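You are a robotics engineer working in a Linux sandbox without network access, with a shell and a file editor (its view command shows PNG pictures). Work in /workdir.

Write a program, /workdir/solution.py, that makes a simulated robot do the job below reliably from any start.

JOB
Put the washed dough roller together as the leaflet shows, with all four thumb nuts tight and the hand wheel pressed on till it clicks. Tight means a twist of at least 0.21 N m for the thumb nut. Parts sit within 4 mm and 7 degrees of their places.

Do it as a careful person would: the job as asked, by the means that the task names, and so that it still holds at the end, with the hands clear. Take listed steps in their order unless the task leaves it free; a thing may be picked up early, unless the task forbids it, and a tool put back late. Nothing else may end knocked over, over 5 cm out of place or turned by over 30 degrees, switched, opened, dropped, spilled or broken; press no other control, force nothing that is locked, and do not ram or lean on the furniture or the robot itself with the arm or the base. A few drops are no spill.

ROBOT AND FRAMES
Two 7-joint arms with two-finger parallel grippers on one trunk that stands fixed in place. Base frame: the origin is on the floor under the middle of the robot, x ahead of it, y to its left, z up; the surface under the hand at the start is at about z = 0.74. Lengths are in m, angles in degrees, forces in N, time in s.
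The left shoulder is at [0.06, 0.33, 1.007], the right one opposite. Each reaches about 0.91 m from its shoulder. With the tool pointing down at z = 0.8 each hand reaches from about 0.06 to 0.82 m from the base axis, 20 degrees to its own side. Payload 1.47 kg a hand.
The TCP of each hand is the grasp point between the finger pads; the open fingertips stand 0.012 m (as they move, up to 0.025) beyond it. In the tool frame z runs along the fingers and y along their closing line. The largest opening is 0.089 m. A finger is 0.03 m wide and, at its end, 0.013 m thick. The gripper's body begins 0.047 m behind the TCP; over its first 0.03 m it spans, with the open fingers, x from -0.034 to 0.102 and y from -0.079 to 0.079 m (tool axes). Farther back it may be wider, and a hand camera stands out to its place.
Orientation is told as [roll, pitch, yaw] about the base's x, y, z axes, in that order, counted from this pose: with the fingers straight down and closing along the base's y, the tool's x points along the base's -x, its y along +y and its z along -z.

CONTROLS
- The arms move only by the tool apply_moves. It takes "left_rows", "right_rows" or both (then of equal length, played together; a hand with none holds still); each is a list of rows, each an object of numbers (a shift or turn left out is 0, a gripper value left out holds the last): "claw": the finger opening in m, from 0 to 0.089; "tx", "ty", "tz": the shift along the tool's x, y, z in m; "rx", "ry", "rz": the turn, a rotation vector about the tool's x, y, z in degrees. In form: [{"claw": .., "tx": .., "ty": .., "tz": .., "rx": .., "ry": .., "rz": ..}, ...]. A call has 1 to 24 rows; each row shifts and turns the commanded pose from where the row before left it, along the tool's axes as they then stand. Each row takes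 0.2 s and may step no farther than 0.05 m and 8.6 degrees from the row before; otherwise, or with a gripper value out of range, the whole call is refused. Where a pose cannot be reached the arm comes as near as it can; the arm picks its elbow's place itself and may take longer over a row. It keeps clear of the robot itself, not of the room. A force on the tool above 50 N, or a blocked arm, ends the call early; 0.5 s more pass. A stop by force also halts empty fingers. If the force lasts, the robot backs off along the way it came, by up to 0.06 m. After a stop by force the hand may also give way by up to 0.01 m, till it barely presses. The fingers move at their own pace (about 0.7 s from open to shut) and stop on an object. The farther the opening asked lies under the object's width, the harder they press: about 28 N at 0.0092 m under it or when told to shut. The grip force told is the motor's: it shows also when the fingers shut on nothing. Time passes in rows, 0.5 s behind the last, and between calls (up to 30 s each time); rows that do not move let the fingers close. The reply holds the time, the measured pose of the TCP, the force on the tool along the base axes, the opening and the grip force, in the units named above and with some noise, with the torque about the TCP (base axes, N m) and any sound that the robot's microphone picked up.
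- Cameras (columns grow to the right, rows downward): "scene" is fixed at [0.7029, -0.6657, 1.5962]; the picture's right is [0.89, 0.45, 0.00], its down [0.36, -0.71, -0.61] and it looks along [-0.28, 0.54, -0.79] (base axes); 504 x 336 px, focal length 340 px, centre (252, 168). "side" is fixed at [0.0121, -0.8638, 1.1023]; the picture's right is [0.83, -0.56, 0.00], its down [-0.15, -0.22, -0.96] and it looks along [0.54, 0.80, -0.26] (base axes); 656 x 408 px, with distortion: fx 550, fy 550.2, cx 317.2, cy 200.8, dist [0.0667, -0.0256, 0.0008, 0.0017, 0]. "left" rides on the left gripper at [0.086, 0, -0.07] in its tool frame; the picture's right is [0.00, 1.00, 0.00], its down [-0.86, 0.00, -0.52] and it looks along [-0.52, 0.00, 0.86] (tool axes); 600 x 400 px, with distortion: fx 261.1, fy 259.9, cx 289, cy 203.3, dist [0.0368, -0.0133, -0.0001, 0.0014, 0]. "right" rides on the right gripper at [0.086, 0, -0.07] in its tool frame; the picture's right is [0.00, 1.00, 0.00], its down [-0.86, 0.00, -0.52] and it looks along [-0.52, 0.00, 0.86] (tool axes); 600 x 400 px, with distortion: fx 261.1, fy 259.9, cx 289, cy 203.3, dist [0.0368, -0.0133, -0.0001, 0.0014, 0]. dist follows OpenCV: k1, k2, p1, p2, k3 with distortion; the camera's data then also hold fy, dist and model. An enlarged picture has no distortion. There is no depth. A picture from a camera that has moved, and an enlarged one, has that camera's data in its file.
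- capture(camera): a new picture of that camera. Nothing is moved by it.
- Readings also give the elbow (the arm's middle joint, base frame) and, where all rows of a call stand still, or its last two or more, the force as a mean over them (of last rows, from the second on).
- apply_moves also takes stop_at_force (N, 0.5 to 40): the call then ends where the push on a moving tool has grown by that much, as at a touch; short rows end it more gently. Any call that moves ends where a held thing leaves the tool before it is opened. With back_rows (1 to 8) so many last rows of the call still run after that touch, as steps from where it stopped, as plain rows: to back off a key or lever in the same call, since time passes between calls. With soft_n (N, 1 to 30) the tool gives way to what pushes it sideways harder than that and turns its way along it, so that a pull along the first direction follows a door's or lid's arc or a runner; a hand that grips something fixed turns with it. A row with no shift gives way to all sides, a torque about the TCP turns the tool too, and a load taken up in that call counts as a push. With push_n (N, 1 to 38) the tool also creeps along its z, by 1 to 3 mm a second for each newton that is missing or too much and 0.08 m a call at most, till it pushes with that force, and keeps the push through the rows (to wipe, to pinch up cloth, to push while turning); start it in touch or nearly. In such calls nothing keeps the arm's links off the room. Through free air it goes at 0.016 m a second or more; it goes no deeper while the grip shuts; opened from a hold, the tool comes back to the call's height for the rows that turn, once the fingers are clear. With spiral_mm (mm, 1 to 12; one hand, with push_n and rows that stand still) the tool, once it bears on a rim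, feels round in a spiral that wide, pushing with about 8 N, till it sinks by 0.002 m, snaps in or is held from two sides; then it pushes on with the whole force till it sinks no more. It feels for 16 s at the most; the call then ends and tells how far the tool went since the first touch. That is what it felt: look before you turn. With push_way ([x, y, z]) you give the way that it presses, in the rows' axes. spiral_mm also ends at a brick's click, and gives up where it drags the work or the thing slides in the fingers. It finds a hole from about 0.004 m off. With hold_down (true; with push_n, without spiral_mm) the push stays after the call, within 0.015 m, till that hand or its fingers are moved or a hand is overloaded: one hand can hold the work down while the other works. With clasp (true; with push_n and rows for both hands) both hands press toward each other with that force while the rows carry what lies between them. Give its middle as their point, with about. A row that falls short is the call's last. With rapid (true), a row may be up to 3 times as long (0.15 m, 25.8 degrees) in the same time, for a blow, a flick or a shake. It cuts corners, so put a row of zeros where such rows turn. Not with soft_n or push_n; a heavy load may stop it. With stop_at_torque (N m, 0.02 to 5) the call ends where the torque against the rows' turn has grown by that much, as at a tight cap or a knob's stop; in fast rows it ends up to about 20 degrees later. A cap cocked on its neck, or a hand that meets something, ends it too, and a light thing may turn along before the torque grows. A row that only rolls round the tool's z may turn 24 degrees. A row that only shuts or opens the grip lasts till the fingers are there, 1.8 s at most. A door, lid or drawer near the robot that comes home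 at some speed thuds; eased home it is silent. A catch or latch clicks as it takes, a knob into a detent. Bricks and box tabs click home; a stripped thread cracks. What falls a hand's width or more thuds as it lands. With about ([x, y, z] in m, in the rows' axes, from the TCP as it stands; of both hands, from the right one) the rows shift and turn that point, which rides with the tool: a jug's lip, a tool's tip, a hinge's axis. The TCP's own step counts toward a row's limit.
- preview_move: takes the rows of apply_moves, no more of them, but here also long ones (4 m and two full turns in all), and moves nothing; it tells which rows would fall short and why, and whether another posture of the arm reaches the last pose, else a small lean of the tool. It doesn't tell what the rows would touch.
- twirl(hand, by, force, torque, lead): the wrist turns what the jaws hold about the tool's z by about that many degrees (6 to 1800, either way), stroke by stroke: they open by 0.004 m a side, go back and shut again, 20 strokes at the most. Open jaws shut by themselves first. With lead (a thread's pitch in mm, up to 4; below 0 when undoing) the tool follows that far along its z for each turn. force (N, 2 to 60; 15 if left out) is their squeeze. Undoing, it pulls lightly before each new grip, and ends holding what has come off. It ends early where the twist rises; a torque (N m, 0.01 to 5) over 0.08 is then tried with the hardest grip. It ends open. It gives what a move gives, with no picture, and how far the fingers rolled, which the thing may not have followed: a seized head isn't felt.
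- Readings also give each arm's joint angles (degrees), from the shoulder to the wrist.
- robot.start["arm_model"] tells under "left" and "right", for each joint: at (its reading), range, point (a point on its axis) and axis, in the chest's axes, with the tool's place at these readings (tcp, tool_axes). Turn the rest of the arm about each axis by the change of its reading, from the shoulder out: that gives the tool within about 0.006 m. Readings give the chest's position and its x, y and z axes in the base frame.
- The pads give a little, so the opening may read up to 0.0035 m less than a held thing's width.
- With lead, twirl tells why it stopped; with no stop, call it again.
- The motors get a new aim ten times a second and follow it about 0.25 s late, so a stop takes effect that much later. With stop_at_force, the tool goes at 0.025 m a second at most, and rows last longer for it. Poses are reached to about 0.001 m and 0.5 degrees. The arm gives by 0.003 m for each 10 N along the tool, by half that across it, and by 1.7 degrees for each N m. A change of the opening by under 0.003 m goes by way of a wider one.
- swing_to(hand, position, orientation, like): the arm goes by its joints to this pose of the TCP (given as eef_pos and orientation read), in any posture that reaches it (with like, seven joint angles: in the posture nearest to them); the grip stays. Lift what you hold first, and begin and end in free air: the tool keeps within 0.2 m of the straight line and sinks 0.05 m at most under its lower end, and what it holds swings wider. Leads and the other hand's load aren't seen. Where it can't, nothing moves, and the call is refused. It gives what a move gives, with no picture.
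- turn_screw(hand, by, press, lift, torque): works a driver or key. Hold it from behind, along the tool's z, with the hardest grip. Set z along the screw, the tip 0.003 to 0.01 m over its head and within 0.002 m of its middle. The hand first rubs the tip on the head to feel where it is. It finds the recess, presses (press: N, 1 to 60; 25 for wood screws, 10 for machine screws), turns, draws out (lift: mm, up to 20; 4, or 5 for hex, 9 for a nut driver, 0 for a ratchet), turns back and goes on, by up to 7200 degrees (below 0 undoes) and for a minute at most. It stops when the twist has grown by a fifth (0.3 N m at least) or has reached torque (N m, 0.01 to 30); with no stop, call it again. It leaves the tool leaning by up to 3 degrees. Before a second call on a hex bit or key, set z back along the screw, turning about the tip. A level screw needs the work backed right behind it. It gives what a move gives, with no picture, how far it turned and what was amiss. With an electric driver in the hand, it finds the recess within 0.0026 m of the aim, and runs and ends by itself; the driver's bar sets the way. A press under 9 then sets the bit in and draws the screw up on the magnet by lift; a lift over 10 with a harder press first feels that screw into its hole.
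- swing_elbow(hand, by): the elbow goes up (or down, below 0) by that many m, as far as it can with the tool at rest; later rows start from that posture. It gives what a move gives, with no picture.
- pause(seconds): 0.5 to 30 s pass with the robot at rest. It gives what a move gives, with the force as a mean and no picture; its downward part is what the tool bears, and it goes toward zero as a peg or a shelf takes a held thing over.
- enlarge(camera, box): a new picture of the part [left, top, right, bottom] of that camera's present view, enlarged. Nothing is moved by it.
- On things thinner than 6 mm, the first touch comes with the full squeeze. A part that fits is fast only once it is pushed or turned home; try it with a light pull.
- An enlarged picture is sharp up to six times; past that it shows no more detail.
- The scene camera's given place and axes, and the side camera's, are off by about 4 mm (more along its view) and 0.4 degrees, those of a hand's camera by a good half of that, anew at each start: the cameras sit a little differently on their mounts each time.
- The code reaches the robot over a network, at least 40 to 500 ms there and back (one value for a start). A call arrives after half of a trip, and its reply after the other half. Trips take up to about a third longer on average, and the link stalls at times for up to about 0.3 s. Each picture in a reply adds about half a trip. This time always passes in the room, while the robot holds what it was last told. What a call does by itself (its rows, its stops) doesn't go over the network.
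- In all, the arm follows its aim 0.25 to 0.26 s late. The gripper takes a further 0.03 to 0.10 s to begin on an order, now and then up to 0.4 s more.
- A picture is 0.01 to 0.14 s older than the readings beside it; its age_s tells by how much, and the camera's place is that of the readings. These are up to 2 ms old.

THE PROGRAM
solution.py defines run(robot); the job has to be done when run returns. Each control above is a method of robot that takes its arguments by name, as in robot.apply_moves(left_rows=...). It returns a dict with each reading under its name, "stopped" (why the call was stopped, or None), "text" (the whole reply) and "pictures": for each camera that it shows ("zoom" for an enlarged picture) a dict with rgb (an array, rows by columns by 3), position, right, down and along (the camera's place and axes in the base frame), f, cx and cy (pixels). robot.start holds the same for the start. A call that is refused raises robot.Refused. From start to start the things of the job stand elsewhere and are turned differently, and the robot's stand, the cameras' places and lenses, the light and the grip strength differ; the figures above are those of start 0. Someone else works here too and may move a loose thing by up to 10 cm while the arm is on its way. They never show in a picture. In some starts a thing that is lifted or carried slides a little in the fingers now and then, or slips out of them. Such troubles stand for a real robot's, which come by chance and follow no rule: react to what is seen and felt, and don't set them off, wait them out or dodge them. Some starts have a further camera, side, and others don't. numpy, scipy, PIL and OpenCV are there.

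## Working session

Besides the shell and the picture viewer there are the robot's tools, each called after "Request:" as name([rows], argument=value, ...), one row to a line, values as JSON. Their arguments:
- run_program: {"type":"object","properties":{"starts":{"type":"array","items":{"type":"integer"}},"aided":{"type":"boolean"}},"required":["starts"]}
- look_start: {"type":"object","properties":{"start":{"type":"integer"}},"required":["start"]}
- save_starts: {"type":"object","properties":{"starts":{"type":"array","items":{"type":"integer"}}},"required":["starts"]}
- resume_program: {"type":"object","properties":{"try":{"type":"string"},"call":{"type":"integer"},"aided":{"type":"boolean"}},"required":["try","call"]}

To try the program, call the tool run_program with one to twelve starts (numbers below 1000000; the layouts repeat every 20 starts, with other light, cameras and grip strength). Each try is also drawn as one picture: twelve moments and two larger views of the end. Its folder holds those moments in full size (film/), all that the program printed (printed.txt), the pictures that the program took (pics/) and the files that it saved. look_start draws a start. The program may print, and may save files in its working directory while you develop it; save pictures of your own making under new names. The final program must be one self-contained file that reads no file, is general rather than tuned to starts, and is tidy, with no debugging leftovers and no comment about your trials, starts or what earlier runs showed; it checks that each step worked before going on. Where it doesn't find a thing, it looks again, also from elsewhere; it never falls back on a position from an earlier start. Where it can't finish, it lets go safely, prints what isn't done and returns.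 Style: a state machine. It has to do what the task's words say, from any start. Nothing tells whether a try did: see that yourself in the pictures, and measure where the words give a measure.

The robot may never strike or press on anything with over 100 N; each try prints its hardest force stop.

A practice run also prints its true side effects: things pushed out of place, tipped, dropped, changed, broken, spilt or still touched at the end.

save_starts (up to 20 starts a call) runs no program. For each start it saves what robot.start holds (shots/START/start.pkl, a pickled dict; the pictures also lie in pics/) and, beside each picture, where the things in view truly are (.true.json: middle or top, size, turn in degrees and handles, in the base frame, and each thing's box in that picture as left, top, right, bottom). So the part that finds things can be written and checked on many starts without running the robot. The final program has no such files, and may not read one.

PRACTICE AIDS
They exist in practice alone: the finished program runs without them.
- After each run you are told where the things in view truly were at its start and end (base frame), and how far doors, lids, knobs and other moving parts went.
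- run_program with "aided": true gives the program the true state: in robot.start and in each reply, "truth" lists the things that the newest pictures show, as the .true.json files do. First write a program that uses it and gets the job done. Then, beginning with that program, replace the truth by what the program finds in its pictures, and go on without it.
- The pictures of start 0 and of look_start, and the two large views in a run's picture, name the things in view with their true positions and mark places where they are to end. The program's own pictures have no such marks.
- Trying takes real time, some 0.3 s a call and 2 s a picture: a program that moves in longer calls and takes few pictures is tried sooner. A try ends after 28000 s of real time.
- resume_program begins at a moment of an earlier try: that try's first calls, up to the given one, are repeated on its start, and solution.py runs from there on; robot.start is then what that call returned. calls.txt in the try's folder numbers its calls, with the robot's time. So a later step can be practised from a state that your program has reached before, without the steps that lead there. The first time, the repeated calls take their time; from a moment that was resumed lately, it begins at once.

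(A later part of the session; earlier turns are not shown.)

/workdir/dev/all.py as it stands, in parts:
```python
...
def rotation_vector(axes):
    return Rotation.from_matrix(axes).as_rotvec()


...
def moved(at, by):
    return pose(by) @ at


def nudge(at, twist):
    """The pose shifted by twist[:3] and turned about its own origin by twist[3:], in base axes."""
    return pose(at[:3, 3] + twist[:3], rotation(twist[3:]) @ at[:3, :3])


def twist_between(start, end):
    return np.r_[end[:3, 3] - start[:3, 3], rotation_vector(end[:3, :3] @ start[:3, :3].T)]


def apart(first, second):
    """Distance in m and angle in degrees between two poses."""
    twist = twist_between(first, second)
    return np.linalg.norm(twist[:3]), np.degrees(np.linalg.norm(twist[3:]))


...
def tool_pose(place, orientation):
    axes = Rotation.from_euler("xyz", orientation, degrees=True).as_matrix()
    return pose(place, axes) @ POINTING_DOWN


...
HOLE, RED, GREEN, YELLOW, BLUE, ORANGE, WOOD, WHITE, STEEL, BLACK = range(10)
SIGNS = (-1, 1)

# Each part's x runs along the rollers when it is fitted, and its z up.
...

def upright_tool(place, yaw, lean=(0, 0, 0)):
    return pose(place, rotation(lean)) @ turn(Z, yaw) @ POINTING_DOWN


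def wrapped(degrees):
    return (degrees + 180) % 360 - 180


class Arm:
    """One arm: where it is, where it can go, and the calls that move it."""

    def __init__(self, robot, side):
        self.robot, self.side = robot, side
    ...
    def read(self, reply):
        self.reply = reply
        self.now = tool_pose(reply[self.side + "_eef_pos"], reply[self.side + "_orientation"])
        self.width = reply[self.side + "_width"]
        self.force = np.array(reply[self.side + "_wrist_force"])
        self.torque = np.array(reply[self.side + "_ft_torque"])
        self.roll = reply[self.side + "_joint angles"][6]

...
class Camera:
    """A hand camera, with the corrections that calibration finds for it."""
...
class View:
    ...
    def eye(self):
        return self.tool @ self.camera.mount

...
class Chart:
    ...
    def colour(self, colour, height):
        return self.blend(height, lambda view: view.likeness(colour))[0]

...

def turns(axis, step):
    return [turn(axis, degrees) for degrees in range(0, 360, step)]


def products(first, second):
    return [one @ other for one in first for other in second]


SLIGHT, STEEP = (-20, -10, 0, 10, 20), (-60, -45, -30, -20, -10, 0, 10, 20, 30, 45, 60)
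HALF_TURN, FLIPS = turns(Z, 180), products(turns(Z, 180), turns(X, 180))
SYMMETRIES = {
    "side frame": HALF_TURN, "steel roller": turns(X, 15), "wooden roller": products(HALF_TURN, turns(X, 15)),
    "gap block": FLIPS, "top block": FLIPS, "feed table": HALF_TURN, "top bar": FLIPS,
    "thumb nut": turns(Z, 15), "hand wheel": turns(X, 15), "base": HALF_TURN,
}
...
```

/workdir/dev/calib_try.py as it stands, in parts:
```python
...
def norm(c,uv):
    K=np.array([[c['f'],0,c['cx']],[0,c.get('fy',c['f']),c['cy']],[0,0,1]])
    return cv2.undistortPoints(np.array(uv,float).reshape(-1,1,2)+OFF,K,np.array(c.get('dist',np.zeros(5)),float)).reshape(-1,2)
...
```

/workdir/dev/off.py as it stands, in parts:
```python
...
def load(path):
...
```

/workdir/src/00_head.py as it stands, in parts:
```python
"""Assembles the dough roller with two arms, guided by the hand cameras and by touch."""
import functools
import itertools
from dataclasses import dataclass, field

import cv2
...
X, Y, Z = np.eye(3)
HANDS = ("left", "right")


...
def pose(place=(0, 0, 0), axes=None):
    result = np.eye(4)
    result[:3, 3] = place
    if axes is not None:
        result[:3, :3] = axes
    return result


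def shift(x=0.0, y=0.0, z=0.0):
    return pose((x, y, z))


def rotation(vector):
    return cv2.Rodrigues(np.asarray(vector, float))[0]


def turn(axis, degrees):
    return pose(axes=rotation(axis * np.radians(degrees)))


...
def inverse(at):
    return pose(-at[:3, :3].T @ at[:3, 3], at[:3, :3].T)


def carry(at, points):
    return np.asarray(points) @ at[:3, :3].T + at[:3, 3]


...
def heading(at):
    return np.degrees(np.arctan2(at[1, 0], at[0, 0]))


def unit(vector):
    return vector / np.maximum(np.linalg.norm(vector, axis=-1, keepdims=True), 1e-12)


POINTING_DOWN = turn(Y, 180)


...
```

```bash
cd /workdir
cp -r src dev/src_v0
python - <<'E'
import re
def sub(path, old, new):
    s=open(path).read(); assert s.count(old)==1,(path,old,s.count(old)); open(path,'w').write(s.replace(old,new))
sub('src/00_head.py','import functools\nimport itertools\nfrom dataclasses import dataclass, field\n','import collections\nimport enum\nimport functools\nimport itertools\nfrom dataclasses import dataclass\n')
sub('src/00_head.py','HANDS = ("left", "right")\n','SIGNS = (-1, 1)\n')
sub('src/00_head.py','''POINTING_DOWN = turn(Y, 180)
''','''def turns(axis, step):
    return [turn(axis, degrees) for degrees in range(0, 360, step)]


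def products(first, second):
    return [one @ other for one in first for other in second]


def wrapped(degrees):
    return (degrees + 180) % 360 - 180


POINTING_DOWN = turn(Y, 180)
''')
s=open('src/00_head.py').read()
s+='''

def upright_tool(place, yaw, lean=(0, 0, 0)):
    return pose(place, rotation(lean)) @ turn(Z, yaw) @ POINTING_DOWN


def lean_and_yaw(tool):
    """Splits a tool's orientation into a lean from the vertical (a rotation vector) and a yaw in degrees."""
    axis = np.array([tool[1, 2], -tool[0, 2], 0.0])
    lean = unit(axis) * np.arctan2(np.linalg.norm(axis), -tool[2, 2])
    return lean, heading(rotation(-lean) @ -tool[:3, :3])
'''
open('src/00_head.py','w').write(s)
E
cat > src/10_shapes.py <<'E'


# ------------------------------------------------------------------ shapes

HOLE, RED, GREEN, YELLOW, BLUE, ORANGE, WOOD, PLAIN, BLACK = range(9)


class Solid:
    """A convex body: its corners, its planes (n . p + d <= 0 inside) and its edges."""

    def __init__(self, corners, colour=PLAIN):
        corners = np.array(corners, float)
        hull = ConvexHull(corners)
        self.colour = colour
        self.corners = corners[hull.vertices]
        _, first, face = np.unique(np.round(hull.equations, 5) + 0.0, axis=0,
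                                   return_index=True, return_inverse=True)
        self.planes = hull.equations[first]
        self.edges = []
        for i, neighbours in enumerate(hull.neighbors):
            for k, j in enumerate(neighbours):
                if i < j and face[i] != face[j]:
                    start, end = corners[np.delete(hull.simplices[i], k)]
                    self.edges.append((start, end, self.planes[face[i], :3], self.planes[face[j], :3]))
        self.middle, self.half = (corners.min(0) + corners.max(0)) / 2, np.ptp(corners, axis=0) / 2
        self.radius = np.linalg.norm(corners - self.middle, axis=1).max()

    def gap(self, points):
        """A lower bound on each point's distance from the body; below zero inside it."""
        return (points @ self.planes[:, :3].T + self.planes[:, 3]).max(-1)

    def skin(self, spacing):
        """Points spread over the surface."""
        axes = [middle + np.linspace(-half, half, 2 + int(2 * half / spacing))
                for middle, half in zip(self.middle, self.half)]
        grid = np.stack(np.meshgrid(*axes), -1).reshape(-1, 3)
        grid = grid[np.abs(self.gap(grid)) < spacing / 2]
        for _ in range(2):
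            gaps = grid @ self.planes[:, :3].T + self.planes[:, 3]
            grid = grid - gaps.max(1)[:, None] * self.planes[gaps.argmax(1), :3]
        return np.vstack([grid, self.corners])

    def entry(self, eye, targets):
        """How far along each line from the eye to its target the body begins (inf if it is missed)."""
        ways, to_middle = targets - eye, self.middle - eye
        result = np.full(len(ways), np.inf)
        near = (ways @ to_middle) ** 2 > (to_middle @ to_middle - self.radius ** 2) * (ways * ways).sum(1)
        if near.any():
            rate = ways[near] @ self.planes[:, :3].T
            rate[np.abs(rate) < 1e-12] = 1e-12
            crossing = -(self.planes[:, :3] @ eye + self.planes[:, 3]) / rate
            enter = np.where(rate < 0, crossing, -np.inf).max(1)
            leave = np.where(rate > 0, crossing, np.inf).min(1)
            result[near] = np.where((enter < leave) & (enter > 0), enter, np.inf)
        return result


def span(half):
    return -half, half


def box(xs, ys, zs, colour=PLAIN):
    return Solid(list(itertools.product(xs, ys, zs)), colour)


def prism(outline, top):
    return Solid([(x, y, z) for x, y in outline for z in (TABLE, top)])


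def circle(axis, middle, radius, sides):
    angles = (np.arange(sides) + 0.5) * 2 * np.pi / sides
    first, second = np.roll(axis, 1), np.roll(axis, 2)
    return middle + radius * (np.outer(np.cos(angles), first) + np.outer(np.sin(angles), second))


def lathed(axis, profile, colour=PLAIN, through=(0, 0, 0)):
    """A convex body of revolution; the profile lists (place along the axis, radius)."""
    sides = 40 if max(radius for _, radius in profile) > 0.012 else 20
    return Solid(np.vstack([circle(axis, through + axis * along, radius, sides)
                            for along, radius in profile]), colour)


class Shape:
    """A thing made of solids, with points along its edges and round the mouths of its holes."""

    def __init__(self, solids, holes=(), spacing=0.002):
        self.solids = solids
        self.corners = np.vstack([solid.corners for solid in solids])
        self.middle, self.half = (self.corners.min(0) + self.corners.max(0)) / 2, np.ptp(self.corners, axis=0) / 2
        self.holes, self.spacing = holes, spacing

    @functools.cached_property
    def edges(self):
        """For each point on an edge: its place, the edge's direction, the two faces' normals, and its colour."""
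        rows, colours = [], []
        for solid in self.solids:
            own = []
            for start, end, first, second in solid.edges:
                count = max(1, round(np.linalg.norm(end - start) / self.spacing))
                for share in (np.arange(count) + 0.5) / count:
                    own.append((start + share * (end - start), unit(end - start), first, second))
            own = np.array(own)
            free = np.ones(len(own), bool)
            for other, (out, back) in itertools.product(self.solids, ((2, 3), (3, 2))):
                if other is not solid:
                    free &= other.gap(own[:, 0] + 2e-4 * own[:, out] - 1e-4 * own[:, back]) > 0
            rows.extend(own[free])
            colours += [solid.colour] * free.sum()
        for axis, middle, radius in self.holes:
            for point in circle(np.abs(axis), np.array(middle), radius, 16):
                inward = unit(middle - point)
                rows.append((point, np.cross(axis, inward), axis, inward))
                colours.append(HOLE)
        return (*np.array(rows).transpose(1, 0, 2), np.array(colours))

    @property
    def points(self):
        return self.edges[0]

    def outline(self, eye):
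        """The points, directions and colours of the contours and of the sharp edges that face the eye."""
        points, tangents, first, second, colours = self.edges
        toward, sharp = unit(eye - points), (first * second).sum(1) < 0.6
        first, second = (toward * first).sum(1), (toward * second).sum(1)
        shown = (first * second < 0) | (sharp & (first > 0) & (second > 0))
        shown &= (colours != HOLE) | (first > 0.2)
        return points[shown], tangents[shown], colours[shown]

    def entry(self, eye, targets):
        return np.min([solid.entry(eye, targets) for solid in self.solids], 0)
E
cat > src/11_parts.py <<'E'


# ------------------------------------------------------------------ the hand

CAMERA_MOUNT = shift(0.0858, 0, -0.07) @ turn(Y, -31.1) @ turn(Z, 90)
WIDEST = 0.089


def fingertip(opening):
    """How far the fingertips stand beyond the TCP: they swing on an arc."""
    return np.sqrt(0.055 ** 2 - (opening / 2 - 0.009) ** 2) - 0.030


@functools.lru_cache(maxsize=None)
def hand_shape(opening_mm):
    """The hand in the tool frame: two fingers, their two links, the housing, then the rest up to the wrist."""
    pad, tip = opening_mm / 2000, fingertip(opening_mm / 1000)
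    solids = [box(span(0.015), (j * pad, j * (pad + 0.013)), (tip - 0.042, tip)) for j in SIGNS]
    link = [(pad, tip - 0.042), (pad + 0.016, tip - 0.042), (pad + 0.032, tip - 0.060),
            (pad + 0.026, tip - 0.070), (0.3 * pad + 0.012, -0.050)]
    solids += [Solid([(x, j * y, z) for x in span(0.014) for y, z in link]) for j in SIGNS]
    housing = [(i * x, j * 0.052, z) for i in SIGNS for j in SIGNS for x, z in ((0.026, -0.047), (0.039, -0.155))]
    camera = carry(CAMERA_MOUNT, list(itertools.product(span(0.014), span(0.014), (-0.026, 0.002))))
    strut = [(x, y, z + dz) for x, z in ((0.035, -0.125), (0.085, -0.092)) for y in span(0.006) for dz in span(0.006)]
    solids += [Solid(housing), box(span(0.008), span(0.087), (-0.095, -0.045)),
               box((-0.058, -0.030), span(0.018), (-0.123, -0.083)), Solid(camera), Solid(strut),
               lathed(Z, [(-0.155, 0.048), (-0.19, 0.048), (-0.21, 0.075), (-0.31, 0.075)])]
    return Shape(solids)


def hand_at(opening):
    return hand_shape(round(1000 * opening))


@functools.lru_cache(maxsize=64)
def hand_skin(*hands):
    """Points on the fingers, and points on the rest, of a hand that goes through these openings."""
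    fingers = [solid.skin(0.004) for hand in hands for solid in hand.solids[:2]]
    rest = [solid.skin(0.007) for hand in hands for solid in hand.solids[2:4]]
    rest += [solid.skin(0.007) for solid in hands[0].solids[4:-1]] + [hands[0].solids[-1].skin(0.016)]
    return np.vstack(fingers), np.vstack(rest)


# ------------------------------------------------------------------ the parts
# When a part is fitted, its x runs along the rollers, toward the hand wheel, and its z is up.

TABLE, BOARD_TOP = 0.740, 0.749
PLATE_TOP = 0.012
FRAME_X, ROD_Y, ROD_TOP = 0.085, 0.036, 0.162
PEG_X, PEG_Y, PEG_SHOULDER, PEG_TOP = 0.050, 0.054, 0.064, 0.074
FRAME_HEIGHT, SLOT_FLOOR, SLOT_HALF = 0.1226, 0.032, 0.009


def base_shape():
    solids = [box(span(0.110), span(0.070), (0, PLATE_TOP), RED)]
    for i, j in itertools.product(SIGNS, SIGNS):
        rod, peg = (i * FRAME_X, j * ROD_Y, 0), (i * PEG_X, j * PEG_Y, 0)
        solids += [lathed(Z, [(PLATE_TOP, 0.004), (ROD_TOP - 0.005, 0.004), (ROD_TOP, 0.002)], through=rod),
                   lathed(Z, [(PLATE_TOP, 0.007), (PEG_SHOULDER, 0.007)], through=peg),
                   lathed(Z, [(PEG_SHOULDER, 0.0035), (PEG_TOP - 0.003, 0.0035), (PEG_TOP, 0.002)], through=peg)]
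    return Shape(solids, spacing=0.004)


def frame_shape():
    cheek = [(SLOT_HALF, SLOT_FLOOR), (0.048, SLOT_FLOOR), (0.048, FRAME_HEIGHT),
             (SLOT_HALF + 0.004, FRAME_HEIGHT), (SLOT_HALF, FRAME_HEIGHT - 0.004)]
    solids = [box(span(0.010), span(0.048), (0, SLOT_FLOOR))]
    solids += [Solid([(x, j * y, z) for x in span(0.010) for y, z in cheek]) for j in SIGNS]
    return Shape(solids, [(Z, (0, j * ROD_Y, FRAME_HEIGHT), 0.005) for j in SIGNS], spacing=0.003)


def roller_shape(colour, with_stub):
    solids = [lathed(X, [(-0.068, 0.020), (0.068, 0.020)], colour)]
    solids += [lathed(X, [(i * 0.068, 0.008), (i * 0.097, 0.008)]) for i in SIGNS]
    if with_stub:
        solids.append(lathed(X, [(0.097, 0.006), (0.114, 0.006), (0.1175, 0.0035)]))
    return Shape(solids, spacing=0.003)


def block_shape(height, colour):
    half = height / 2
    core = [(x, j * y, k * z) for x in span(0.010) for j in SIGNS for k in SIGNS
            for y, z in ((0.008, half - 0.003), (0.0055, half))]
    solids = [Solid(core, colour), box(span(0.0125), span(0.008), span(half - 0.004), colour)]
    solids += [box((i * 0.0125, i * 0.014), span(0.014), span(half - 0.003), colour) for i in SIGNS]
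    return Shape(solids, spacing=0.0015)


def feed_table_shape():
    solids = [box(span(0.066), span(0.029), (0, 0.009), GREEN)]
    solids += [box((i * 0.060, i * 0.066), span(0.029), (0.009, 0.0255), GREEN) for i in SIGNS]
    return Shape(solids, [(Z, (i * PEG_X, 0, 0.009), 0.0045) for i in SIGNS], spacing=0.003)


def bar_shape():
    return Shape([box(span(0.010), span(0.048), span(0.005))],
                 [(k * Z, (0, j * ROD_Y, k * 0.005), 0.005) for j in SIGNS for k in SIGNS])


def nut_shape():
    return Shape([lathed(Z, [(0.004, 0.015), (0.015, 0.015)], BLACK), lathed(Z, [(0, 0.009), (0.004, 0.009)], BLACK)],
                 [(Z, (0, 0, 0.015), 0.004), (-Z, (0, 0, 0), 0.004)])


def wheel_shape():
    return Shape([lathed(X, [(-0.0062, 0.026), (0.007, 0.026)], BLACK),
                  lathed(X, [(-0.0183, 0.011), (-0.0062, 0.011)], BLACK),
                  lathed(X, [(0.007, 0.0055), (0.031, 0.0055), (0.033, 0.004)], RED, through=(0, 0, 0.017))])


@dataclass(eq=False)
class Grip:
    """The tool's pose on a part, the width between the pads, and how little this grip is liked."""
    at: np.ndarray
    width: float
    cost: float = 0.0

    def fouls(self, shape, opening):
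        """Whether the hand, opened that far, would be in the way of the part itself."""
        points = carry(inverse(self.at), shape.points)
        return any(solid.gap(points).min() < 0.001 for solid in hand_at(opening).solids[:6])


def pinch(middle, across, width, depths, tilts, cost=0.0):
    """Grips from above that close along `across`, with the fingertips some depth past `middle`."""
    grips = []
    for (rank, depth), tilt, side in itertools.product(enumerate(depths), tilts, SIGNS):
        along = rotation(across * np.radians(tilt)) @ -Z
        axes = np.array([np.cross(side * across, along), side * across, along]).T
        at = pose(np.array(middle) + (depth - fingertip(width)) * along, axes)
        grips.append(Grip(at, width, cost + 0.6 * rank + min(abs(tilt), 60) / 40))
    return grips


@dataclass(eq=False)
class Kind:
    """A kind of part: the turns that leave it the same, the ways it can lie (the usual one first), its grips.

    Small parts are found as a patch of their colour, of radius `patch`; the others by their outline.
    """
    name: str
    shape: Shape
    symmetries: list
    rests: list
    grips: list
    patch: float = 0.0


SLIGHT, STEEP = (0, -10, 10, -20, 20), (0, -10, 10, -20, 20, -30, 30, -45, 45, -60, 60)
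ASLANT = (-30, 30, -45, 45, -60, 60)
UPRIGHT, ON_SIDE, ON_END, OVERTURNED = np.eye(4), turn(X, 90), turn(Y, -90), turn(X, 180)
HALF_TURNS = turns(Z, 180)
FLIPS = products(HALF_TURNS, turns(X, 180))
ROLLER_GRIPS = [grip for x in (0, -0.012, 0.012, -0.024, 0.024)
                for grip in pinch((x, 0, 0), Y, 0.040, (0.014, 0.009), SLIGHT, cost=abs(x) * 50)]
BLOCK_GRIPS = (pinch((0, 0, 0), X, 0.028, (0.004, 0.001, -0.002), STEEP)
               + pinch((0, 0, 0), Y, 0.028, (0.003, 0.0), STEEP, cost=1.0))

BASE = Kind("base", base_shape(), HALF_TURNS, [UPRIGHT], [])
FRAME = Kind("side frame", frame_shape(), HALF_TURNS, [UPRIGHT, ON_END, ON_SIDE],
             pinch((0, 0.025, 0.095), X, 0.020, (0.010, 0.002), STEEP)
             + pinch((0, 0.0285, 0.085), Y, 0.039, (0.001, -0.003), ASLANT, cost=2.0))
STEEL_ROLLER = Kind("steel roller", roller_shape(PLAIN, True), turns(X, 15), [UPRIGHT], ROLLER_GRIPS)
WOODEN_ROLLER = Kind("wooden roller", roller_shape(ORANGE, False), products(HALF_TURNS, turns(X, 15)), [UPRIGHT],
                     ROLLER_GRIPS)
GAP_BLOCK = Kind("gap block", block_shape(0.032, YELLOW), FLIPS, [UPRIGHT, ON_SIDE, ON_END], BLOCK_GRIPS, 0.014)
TOP_BLOCK = Kind("top block", block_shape(0.026, BLUE), FLIPS, [UPRIGHT, ON_SIDE, ON_END], BLOCK_GRIPS, 0.013)
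FEED_TABLE = Kind("feed table", feed_table_shape(), HALF_TURNS, [UPRIGHT, ON_SIDE, OVERTURNED],
                  [grip for y in (-0.014, 0.014, -0.019, 0.019)
                   for grip in pinch((0.063, y, 0.018), X, 0.006, (0.005, 0.002), STEEP, cost=abs(y) * 50)]
                  + pinch((0, 0, 0.0045), Y, 0.058, (0.002,), SLIGHT, cost=1.5))
BAR = Kind("top bar", bar_shape(), FLIPS, [UPRIGHT, ON_END], pinch((0, 0, 0), X, 0.020, (0.003, 0.001), STEEP))
NUT = Kind("thumb nut", nut_shape(), turns(Z, 15), [UPRIGHT, OVERTURNED, ON_SIDE],
           pinch((0, 0, 0.0095), Y, 0.030, (0.006, 0.004), (0,))
           + pinch((0, 0, 0.0095), Y, 0.030, (0.003, 0.0), (10, 20, 30, 45), cost=1.0), 0.015)
WHEEL = Kind("hand wheel", wheel_shape(), turns(X, 15), [UPRIGHT, ON_END],
             pinch((0.001, 0, 0), Y, 0.052, (0.010, 0.005), STEEP), 0.022)


@dataclass(eq=False)
class Step:
    """A part's seat on the base, the way out of it, and how far out along that way it first meets something."""
    kind: Kind
    seat: np.ndarray
    entry: float
    out: tuple = (0, 0, 1)


THREAD_LENGTH, THREAD_PITCH = 0.0075, 0.00125
LEAFLET = [
    *(Step(FRAME, shift(i * FRAME_X, 0, 0.014), 0.148) for i in SIGNS),
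    Step(STEEL_ROLLER, shift(0, 0, 0.054), 0.091),
    *(Step(GAP_BLOCK, shift(i * FRAME_X, 0, 0.078), 0.075) for i in SIGNS),
    *(Step(FEED_TABLE, shift(0, j * PEG_Y, PEG_SHOULDER), 0.010) for j in SIGNS),
    Step(WOODEN_ROLLER, shift(0, 0, 0.1015), 0.043),
    *(Step(TOP_BLOCK, shift(i * FRAME_X, 0, 0.122), 0.028) for i in SIGNS),
    *(Step(BAR, shift(i * FRAME_X, 0, 0.142), 0.025) for i in SIGNS),
    *(Step(NUT, shift(i * FRAME_X, j * ROD_Y, 0.147), 0.015) for i in SIGNS for j in SIGNS),
    Step(WHEEL, shift(0.1155, 0, 0.054), 0.021, (1, 0, 0)),
]
E
git init -q . 2>/dev/null; echo ok
```

```text
ok
```

```bash
cd /workdir; printf 'runs/\nshots/\npics/\nstart0/\n__pycache__/\n*.png\n*.pkl\ndev/all.py\ndev/s7\n' > .gitignore
cat > src/20_arm.py <<'E'


# ------------------------------------------------------------------ arms

class Trouble(Exception):
    """A step did not work out; the state machine decides what follows."""


class Dropped(Trouble):
    """The held part has left the fingers."""


class Arm:
    """One arm: where it is, where it can go, and the calls that move it."""

    def __init__(self, robot, side):
        self.robot, self.side = robot, side
        self.sign = 1 if side == "left" else -1
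        model = robot.start["arm_model"][side]
        points, tcp, along = np.array(model["point"]), np.array(model["tcp"]), np.array(model["tool_axes"][2])
        self.shoulder = points[1] + robot.start["chest position"]
        self.length = np.linalg.norm(points[3] - points[1]) + np.linalg.norm(points[4] - points[3])
        self.wrist_behind = (tcp - points[5]) @ along
        self.wrist_aside = np.linalg.norm(tcp - points[5] - self.wrist_behind * along)
        self.shunned = []
        self.read(robot.start)
        self.camera = Camera(self)

    def read(self, reply):
        self.reply = reply
        self.now = tool_pose(reply[self.side + "_eef_pos"], reply[self.side + "_orientation"])
        self.width = reply[self.side + "_width"]
        self.force = np.array(reply.get(self.side + "_mean force", reply[self.side + "_wrist_force"]))
        self.torque = np.array(reply[self.side + "_ft_torque"])
        self.roll = reply[self.side + "_joint angles"][6]

    def bearing(self, tool):
        return np.degrees(np.arctan2(tool[1, 3] - self.shoulder[1], tool[0, 3] - self.shoulder[0]))

    def roll_for(self, tool):
        """About where the last joint stands at this pose, in degrees from its middle."""
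        return wrapped(lean_and_yaw(tool)[1] - self.bearing(tool) - 180)

    def slack(self, tool):
        """How much longer the arm is than this pose needs."""
        to_hand = tool[:3, 3] - self.wrist_behind * tool[:3, 2] - self.shoulder
        along = to_hand @ tool[:3, 2]
        stretch = np.hypot(np.linalg.norm(to_hand - along * tool[:3, 2]) - self.wrist_aside, along)
        return min(self.length - stretch, stretch - 0.12)

    def strain(self, tool):
        """How little the arm likes this pose; infinite if it is out of reach or has failed before."""
        slack = self.slack(tool)
        roll = abs(self.roll_for(tool)) if slack > 0.012 else np.inf
        if roll > 145 or any((np.array(apart(tool, other)) < (0.012, 12)).all() for other in self.shunned):
            return np.inf
        return (roll / 145) ** 4 + max(0.0, 0.05 - slack) * 30

    def pulled_in(self, tool):
        """The pose, drawn level toward the shoulder as far as it takes to reach it."""
        way = (self.shoulder - tool[:3, 3]) * (1, 1, 0)
        for _ in range(60):
            if self.slack(tool) > 0.01 or way @ way < 0.1:
                break
            tool = moved(tool, 0.005 * unit(way))
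        return tool

    def between(self, start, goal, step, degrees=8.0):
        """Poses from start to goal, turning the way round that the last joint allows."""
        (lean, yaw), (goal_lean, goal_yaw) = lean_and_yaw(start), lean_and_yaw(goal)
        roll = self.roll_for(start)
        if apart(start, self.now)[1] < 5:
            roll = self.roll + wrapped(roll - self.roll)
        spin = wrapped(goal_yaw - yaw)
        if abs(spin) > 10:
            spin = self.roll_for(goal) - roll + self.bearing(goal) - self.bearing(start)
        way = goal[:3, 3] - start[:3, 3]
        angle = np.hypot(spin, np.degrees(np.linalg.norm(goal_lean - lean)))
        count = max(1, int(np.ceil(max(np.linalg.norm(way) / step, angle / degrees) - 1e-6)))
        return [upright_tool(start[:3, 3] + share * way, yaw + share * spin, lean + share * (goal_lean - lean))
                for share in np.arange(1, count + 1) / count]

    def rows_through(self, goals, step, degrees=8.0):
        poses = [self.now]
        for goal in goals:
            poses += self.between(poses[-1], goal, step, degrees)
        changes = [inverse(first) @ second for first, second in zip(poses, poses[1:])]
        return [dict(zip(("tx", "ty", "tz", "rx", "ry", "rz"),
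                         np.r_[change[:3, 3], np.degrees(rotation_vector(change[:3, :3]))].tolist()))
                for change in changes]

    def can_follow(self, *goals):
        rows = self.rows_through(goals, 0.4, 90)
        return "fall short" not in self.robot.preview_move(**{self.side + "_rows": rows})["text"]

    def play(self, rows, **options):
        """Sends rows; returns why they were stopped, or None."""
        for first in range(0, len(rows), 24):
            self.read(self.robot.apply_moves(**{self.side + "_rows": rows[first:first + 24]}, **options))
            if self.reply["stopped"]:
                break
        return self.reply["stopped"]

    def move(self, *goals, step=0.04, claw=None, **options):
        """Goes through the goals in straight lines and comes to rest; returns why it was stopped, or None."""
        rows = self.rows_through(goals, step)
        if claw is not None:
            rows[0]["claw"] = float(claw)
        return self.play(rows + [{"tx": 0.0}] * 2, **options)

    def settle(self, goal, within=0.0006):
        """Corrects the aim until the measured pose is the goal."""
        for _ in range(4):
            distance, angle = apart(self.now, goal)
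            if distance < within and angle < 0.4:
                break
            gain = 1.0 if distance > 0.0015 else 0.7
            if self.move(nudge(self.now, gain * twist_between(self.now, goal))):
                break

    def fingers(self, opening):
        self.play([{"claw": float(opening)}])
E
python - <<'E'
import pickle,glob,numpy as np
# sign convention of joint 7 for both arms
exec(open('/workdir/src/00_head.py').read())
for f in sorted(glob.glob('/workdir/runs/009*/survey.pkl'))[:1]:
    d=pickle.load(open(f,'rb'))
    for h,p,rd,tr in d['views']:
        T=tool_pose(rd[h+'_eef_pos'],rd[h+'_orientation']); s=np.array([.06,.33 if h=='left' else -.33])
        b=np.degrees(np.arctan2(*(T[:2,3]-s)[::-1])); print(h,round(wrapped(lean_and_yaw(T)[1]-b-180)),rd[h+'_joint angles'],rd[h+'_elbow'])
    print(d['start']['arm_model']['right'])
E
```

```text
left -91 [35.4, -9.1, -38.6, 110.7, 4.4, 77.0, -93.9] [0.0725, 0.3601, 1.3039]
left 18 [27.3, -16.7, -15.0, 121.6, -8.7, 65.6, 25.5] [0.0348, 0.3569, 1.3026]
left 126 [34.6, 13.1, 1.2, 86.4, -0.4, 80.6, 126.0] [0.1565, 0.2614, 1.2789]
left 3 [24.3, 32.8, 14.8, 58.0, -7.5, 94.9, 6.9] [0.2403, 0.2369, 1.2254]
left -112 [24.6, 33.3, 29.5, 64.9, -30.6, 83.5, -97.3] [0.2323, 0.2263, 1.2284]
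right 94 [58.6, -15.2, -60.1, 110.0, -3.7, 77.9, -89.6] [0.0717, -0.3991, 1.2966]
right -16 [38.3, -18.8, -26.8, 122.2, -13.1, 65.7, 26.5] [0.0349, -0.3787, 1.3005]
right -124 [42.8, 10.4, -10.1, 90.3, 1.9, 79.7, 122.4] [0.1406, -0.266, 1.2868]
right -2 [31.3, 32.6, 0.5, 57.1, -0.1, 95.2, 1.9] [0.2316, -0.2243, 1.2228]
right 113 [29.9, 27.7, 17.1, 71.4, -22.9, 78.8, -101.3] [0.2078, -0.2244, 1.2432]
{'at': [80.9, -31.18, -47.07, 119.97, -22.49, 82.97, -138.81], 'range': [[-175.0, 175.0], [-116.0, 118.0], [-175.0, 175.0], [-3.0, 181.0], [-175.0, 175.0], [-95.0, 178.0], [-175.0, 175.0]], 'point': [[0.06, -0.33, 0.0], [0.06, -0.33, 0.0], [0.036, -0.4798, 0.2507], [0.0788, -0.4556, 0.2692], [0.3607, -0.2484, 0.2985], [0.3607, -0.2484, 0.2985], [0.418, -0.1983, 0.2016]], 'axis': [[0.0, 0.0, 1.0], [-0.9874, 0.1581, 0.0], [-0.0819, -0.5112, 0.8556], [-0.5734, 0.7263, 0.3791], [0.7471, 0.6535, -0.1219], [-0.6585, 0.7526, -0.0007], [0.0008, -0.0002, -1.0]], 'slides': [False, False, False, False, False, False, False], 'tcp': [0.4181, -0.1984, 0.0518], 'tool_axes': [[-1.0, 0.0001, -0.0008], [0.0001, 1.0, -0.0002], [0.0008, -0.0002, -1.0]]}
```

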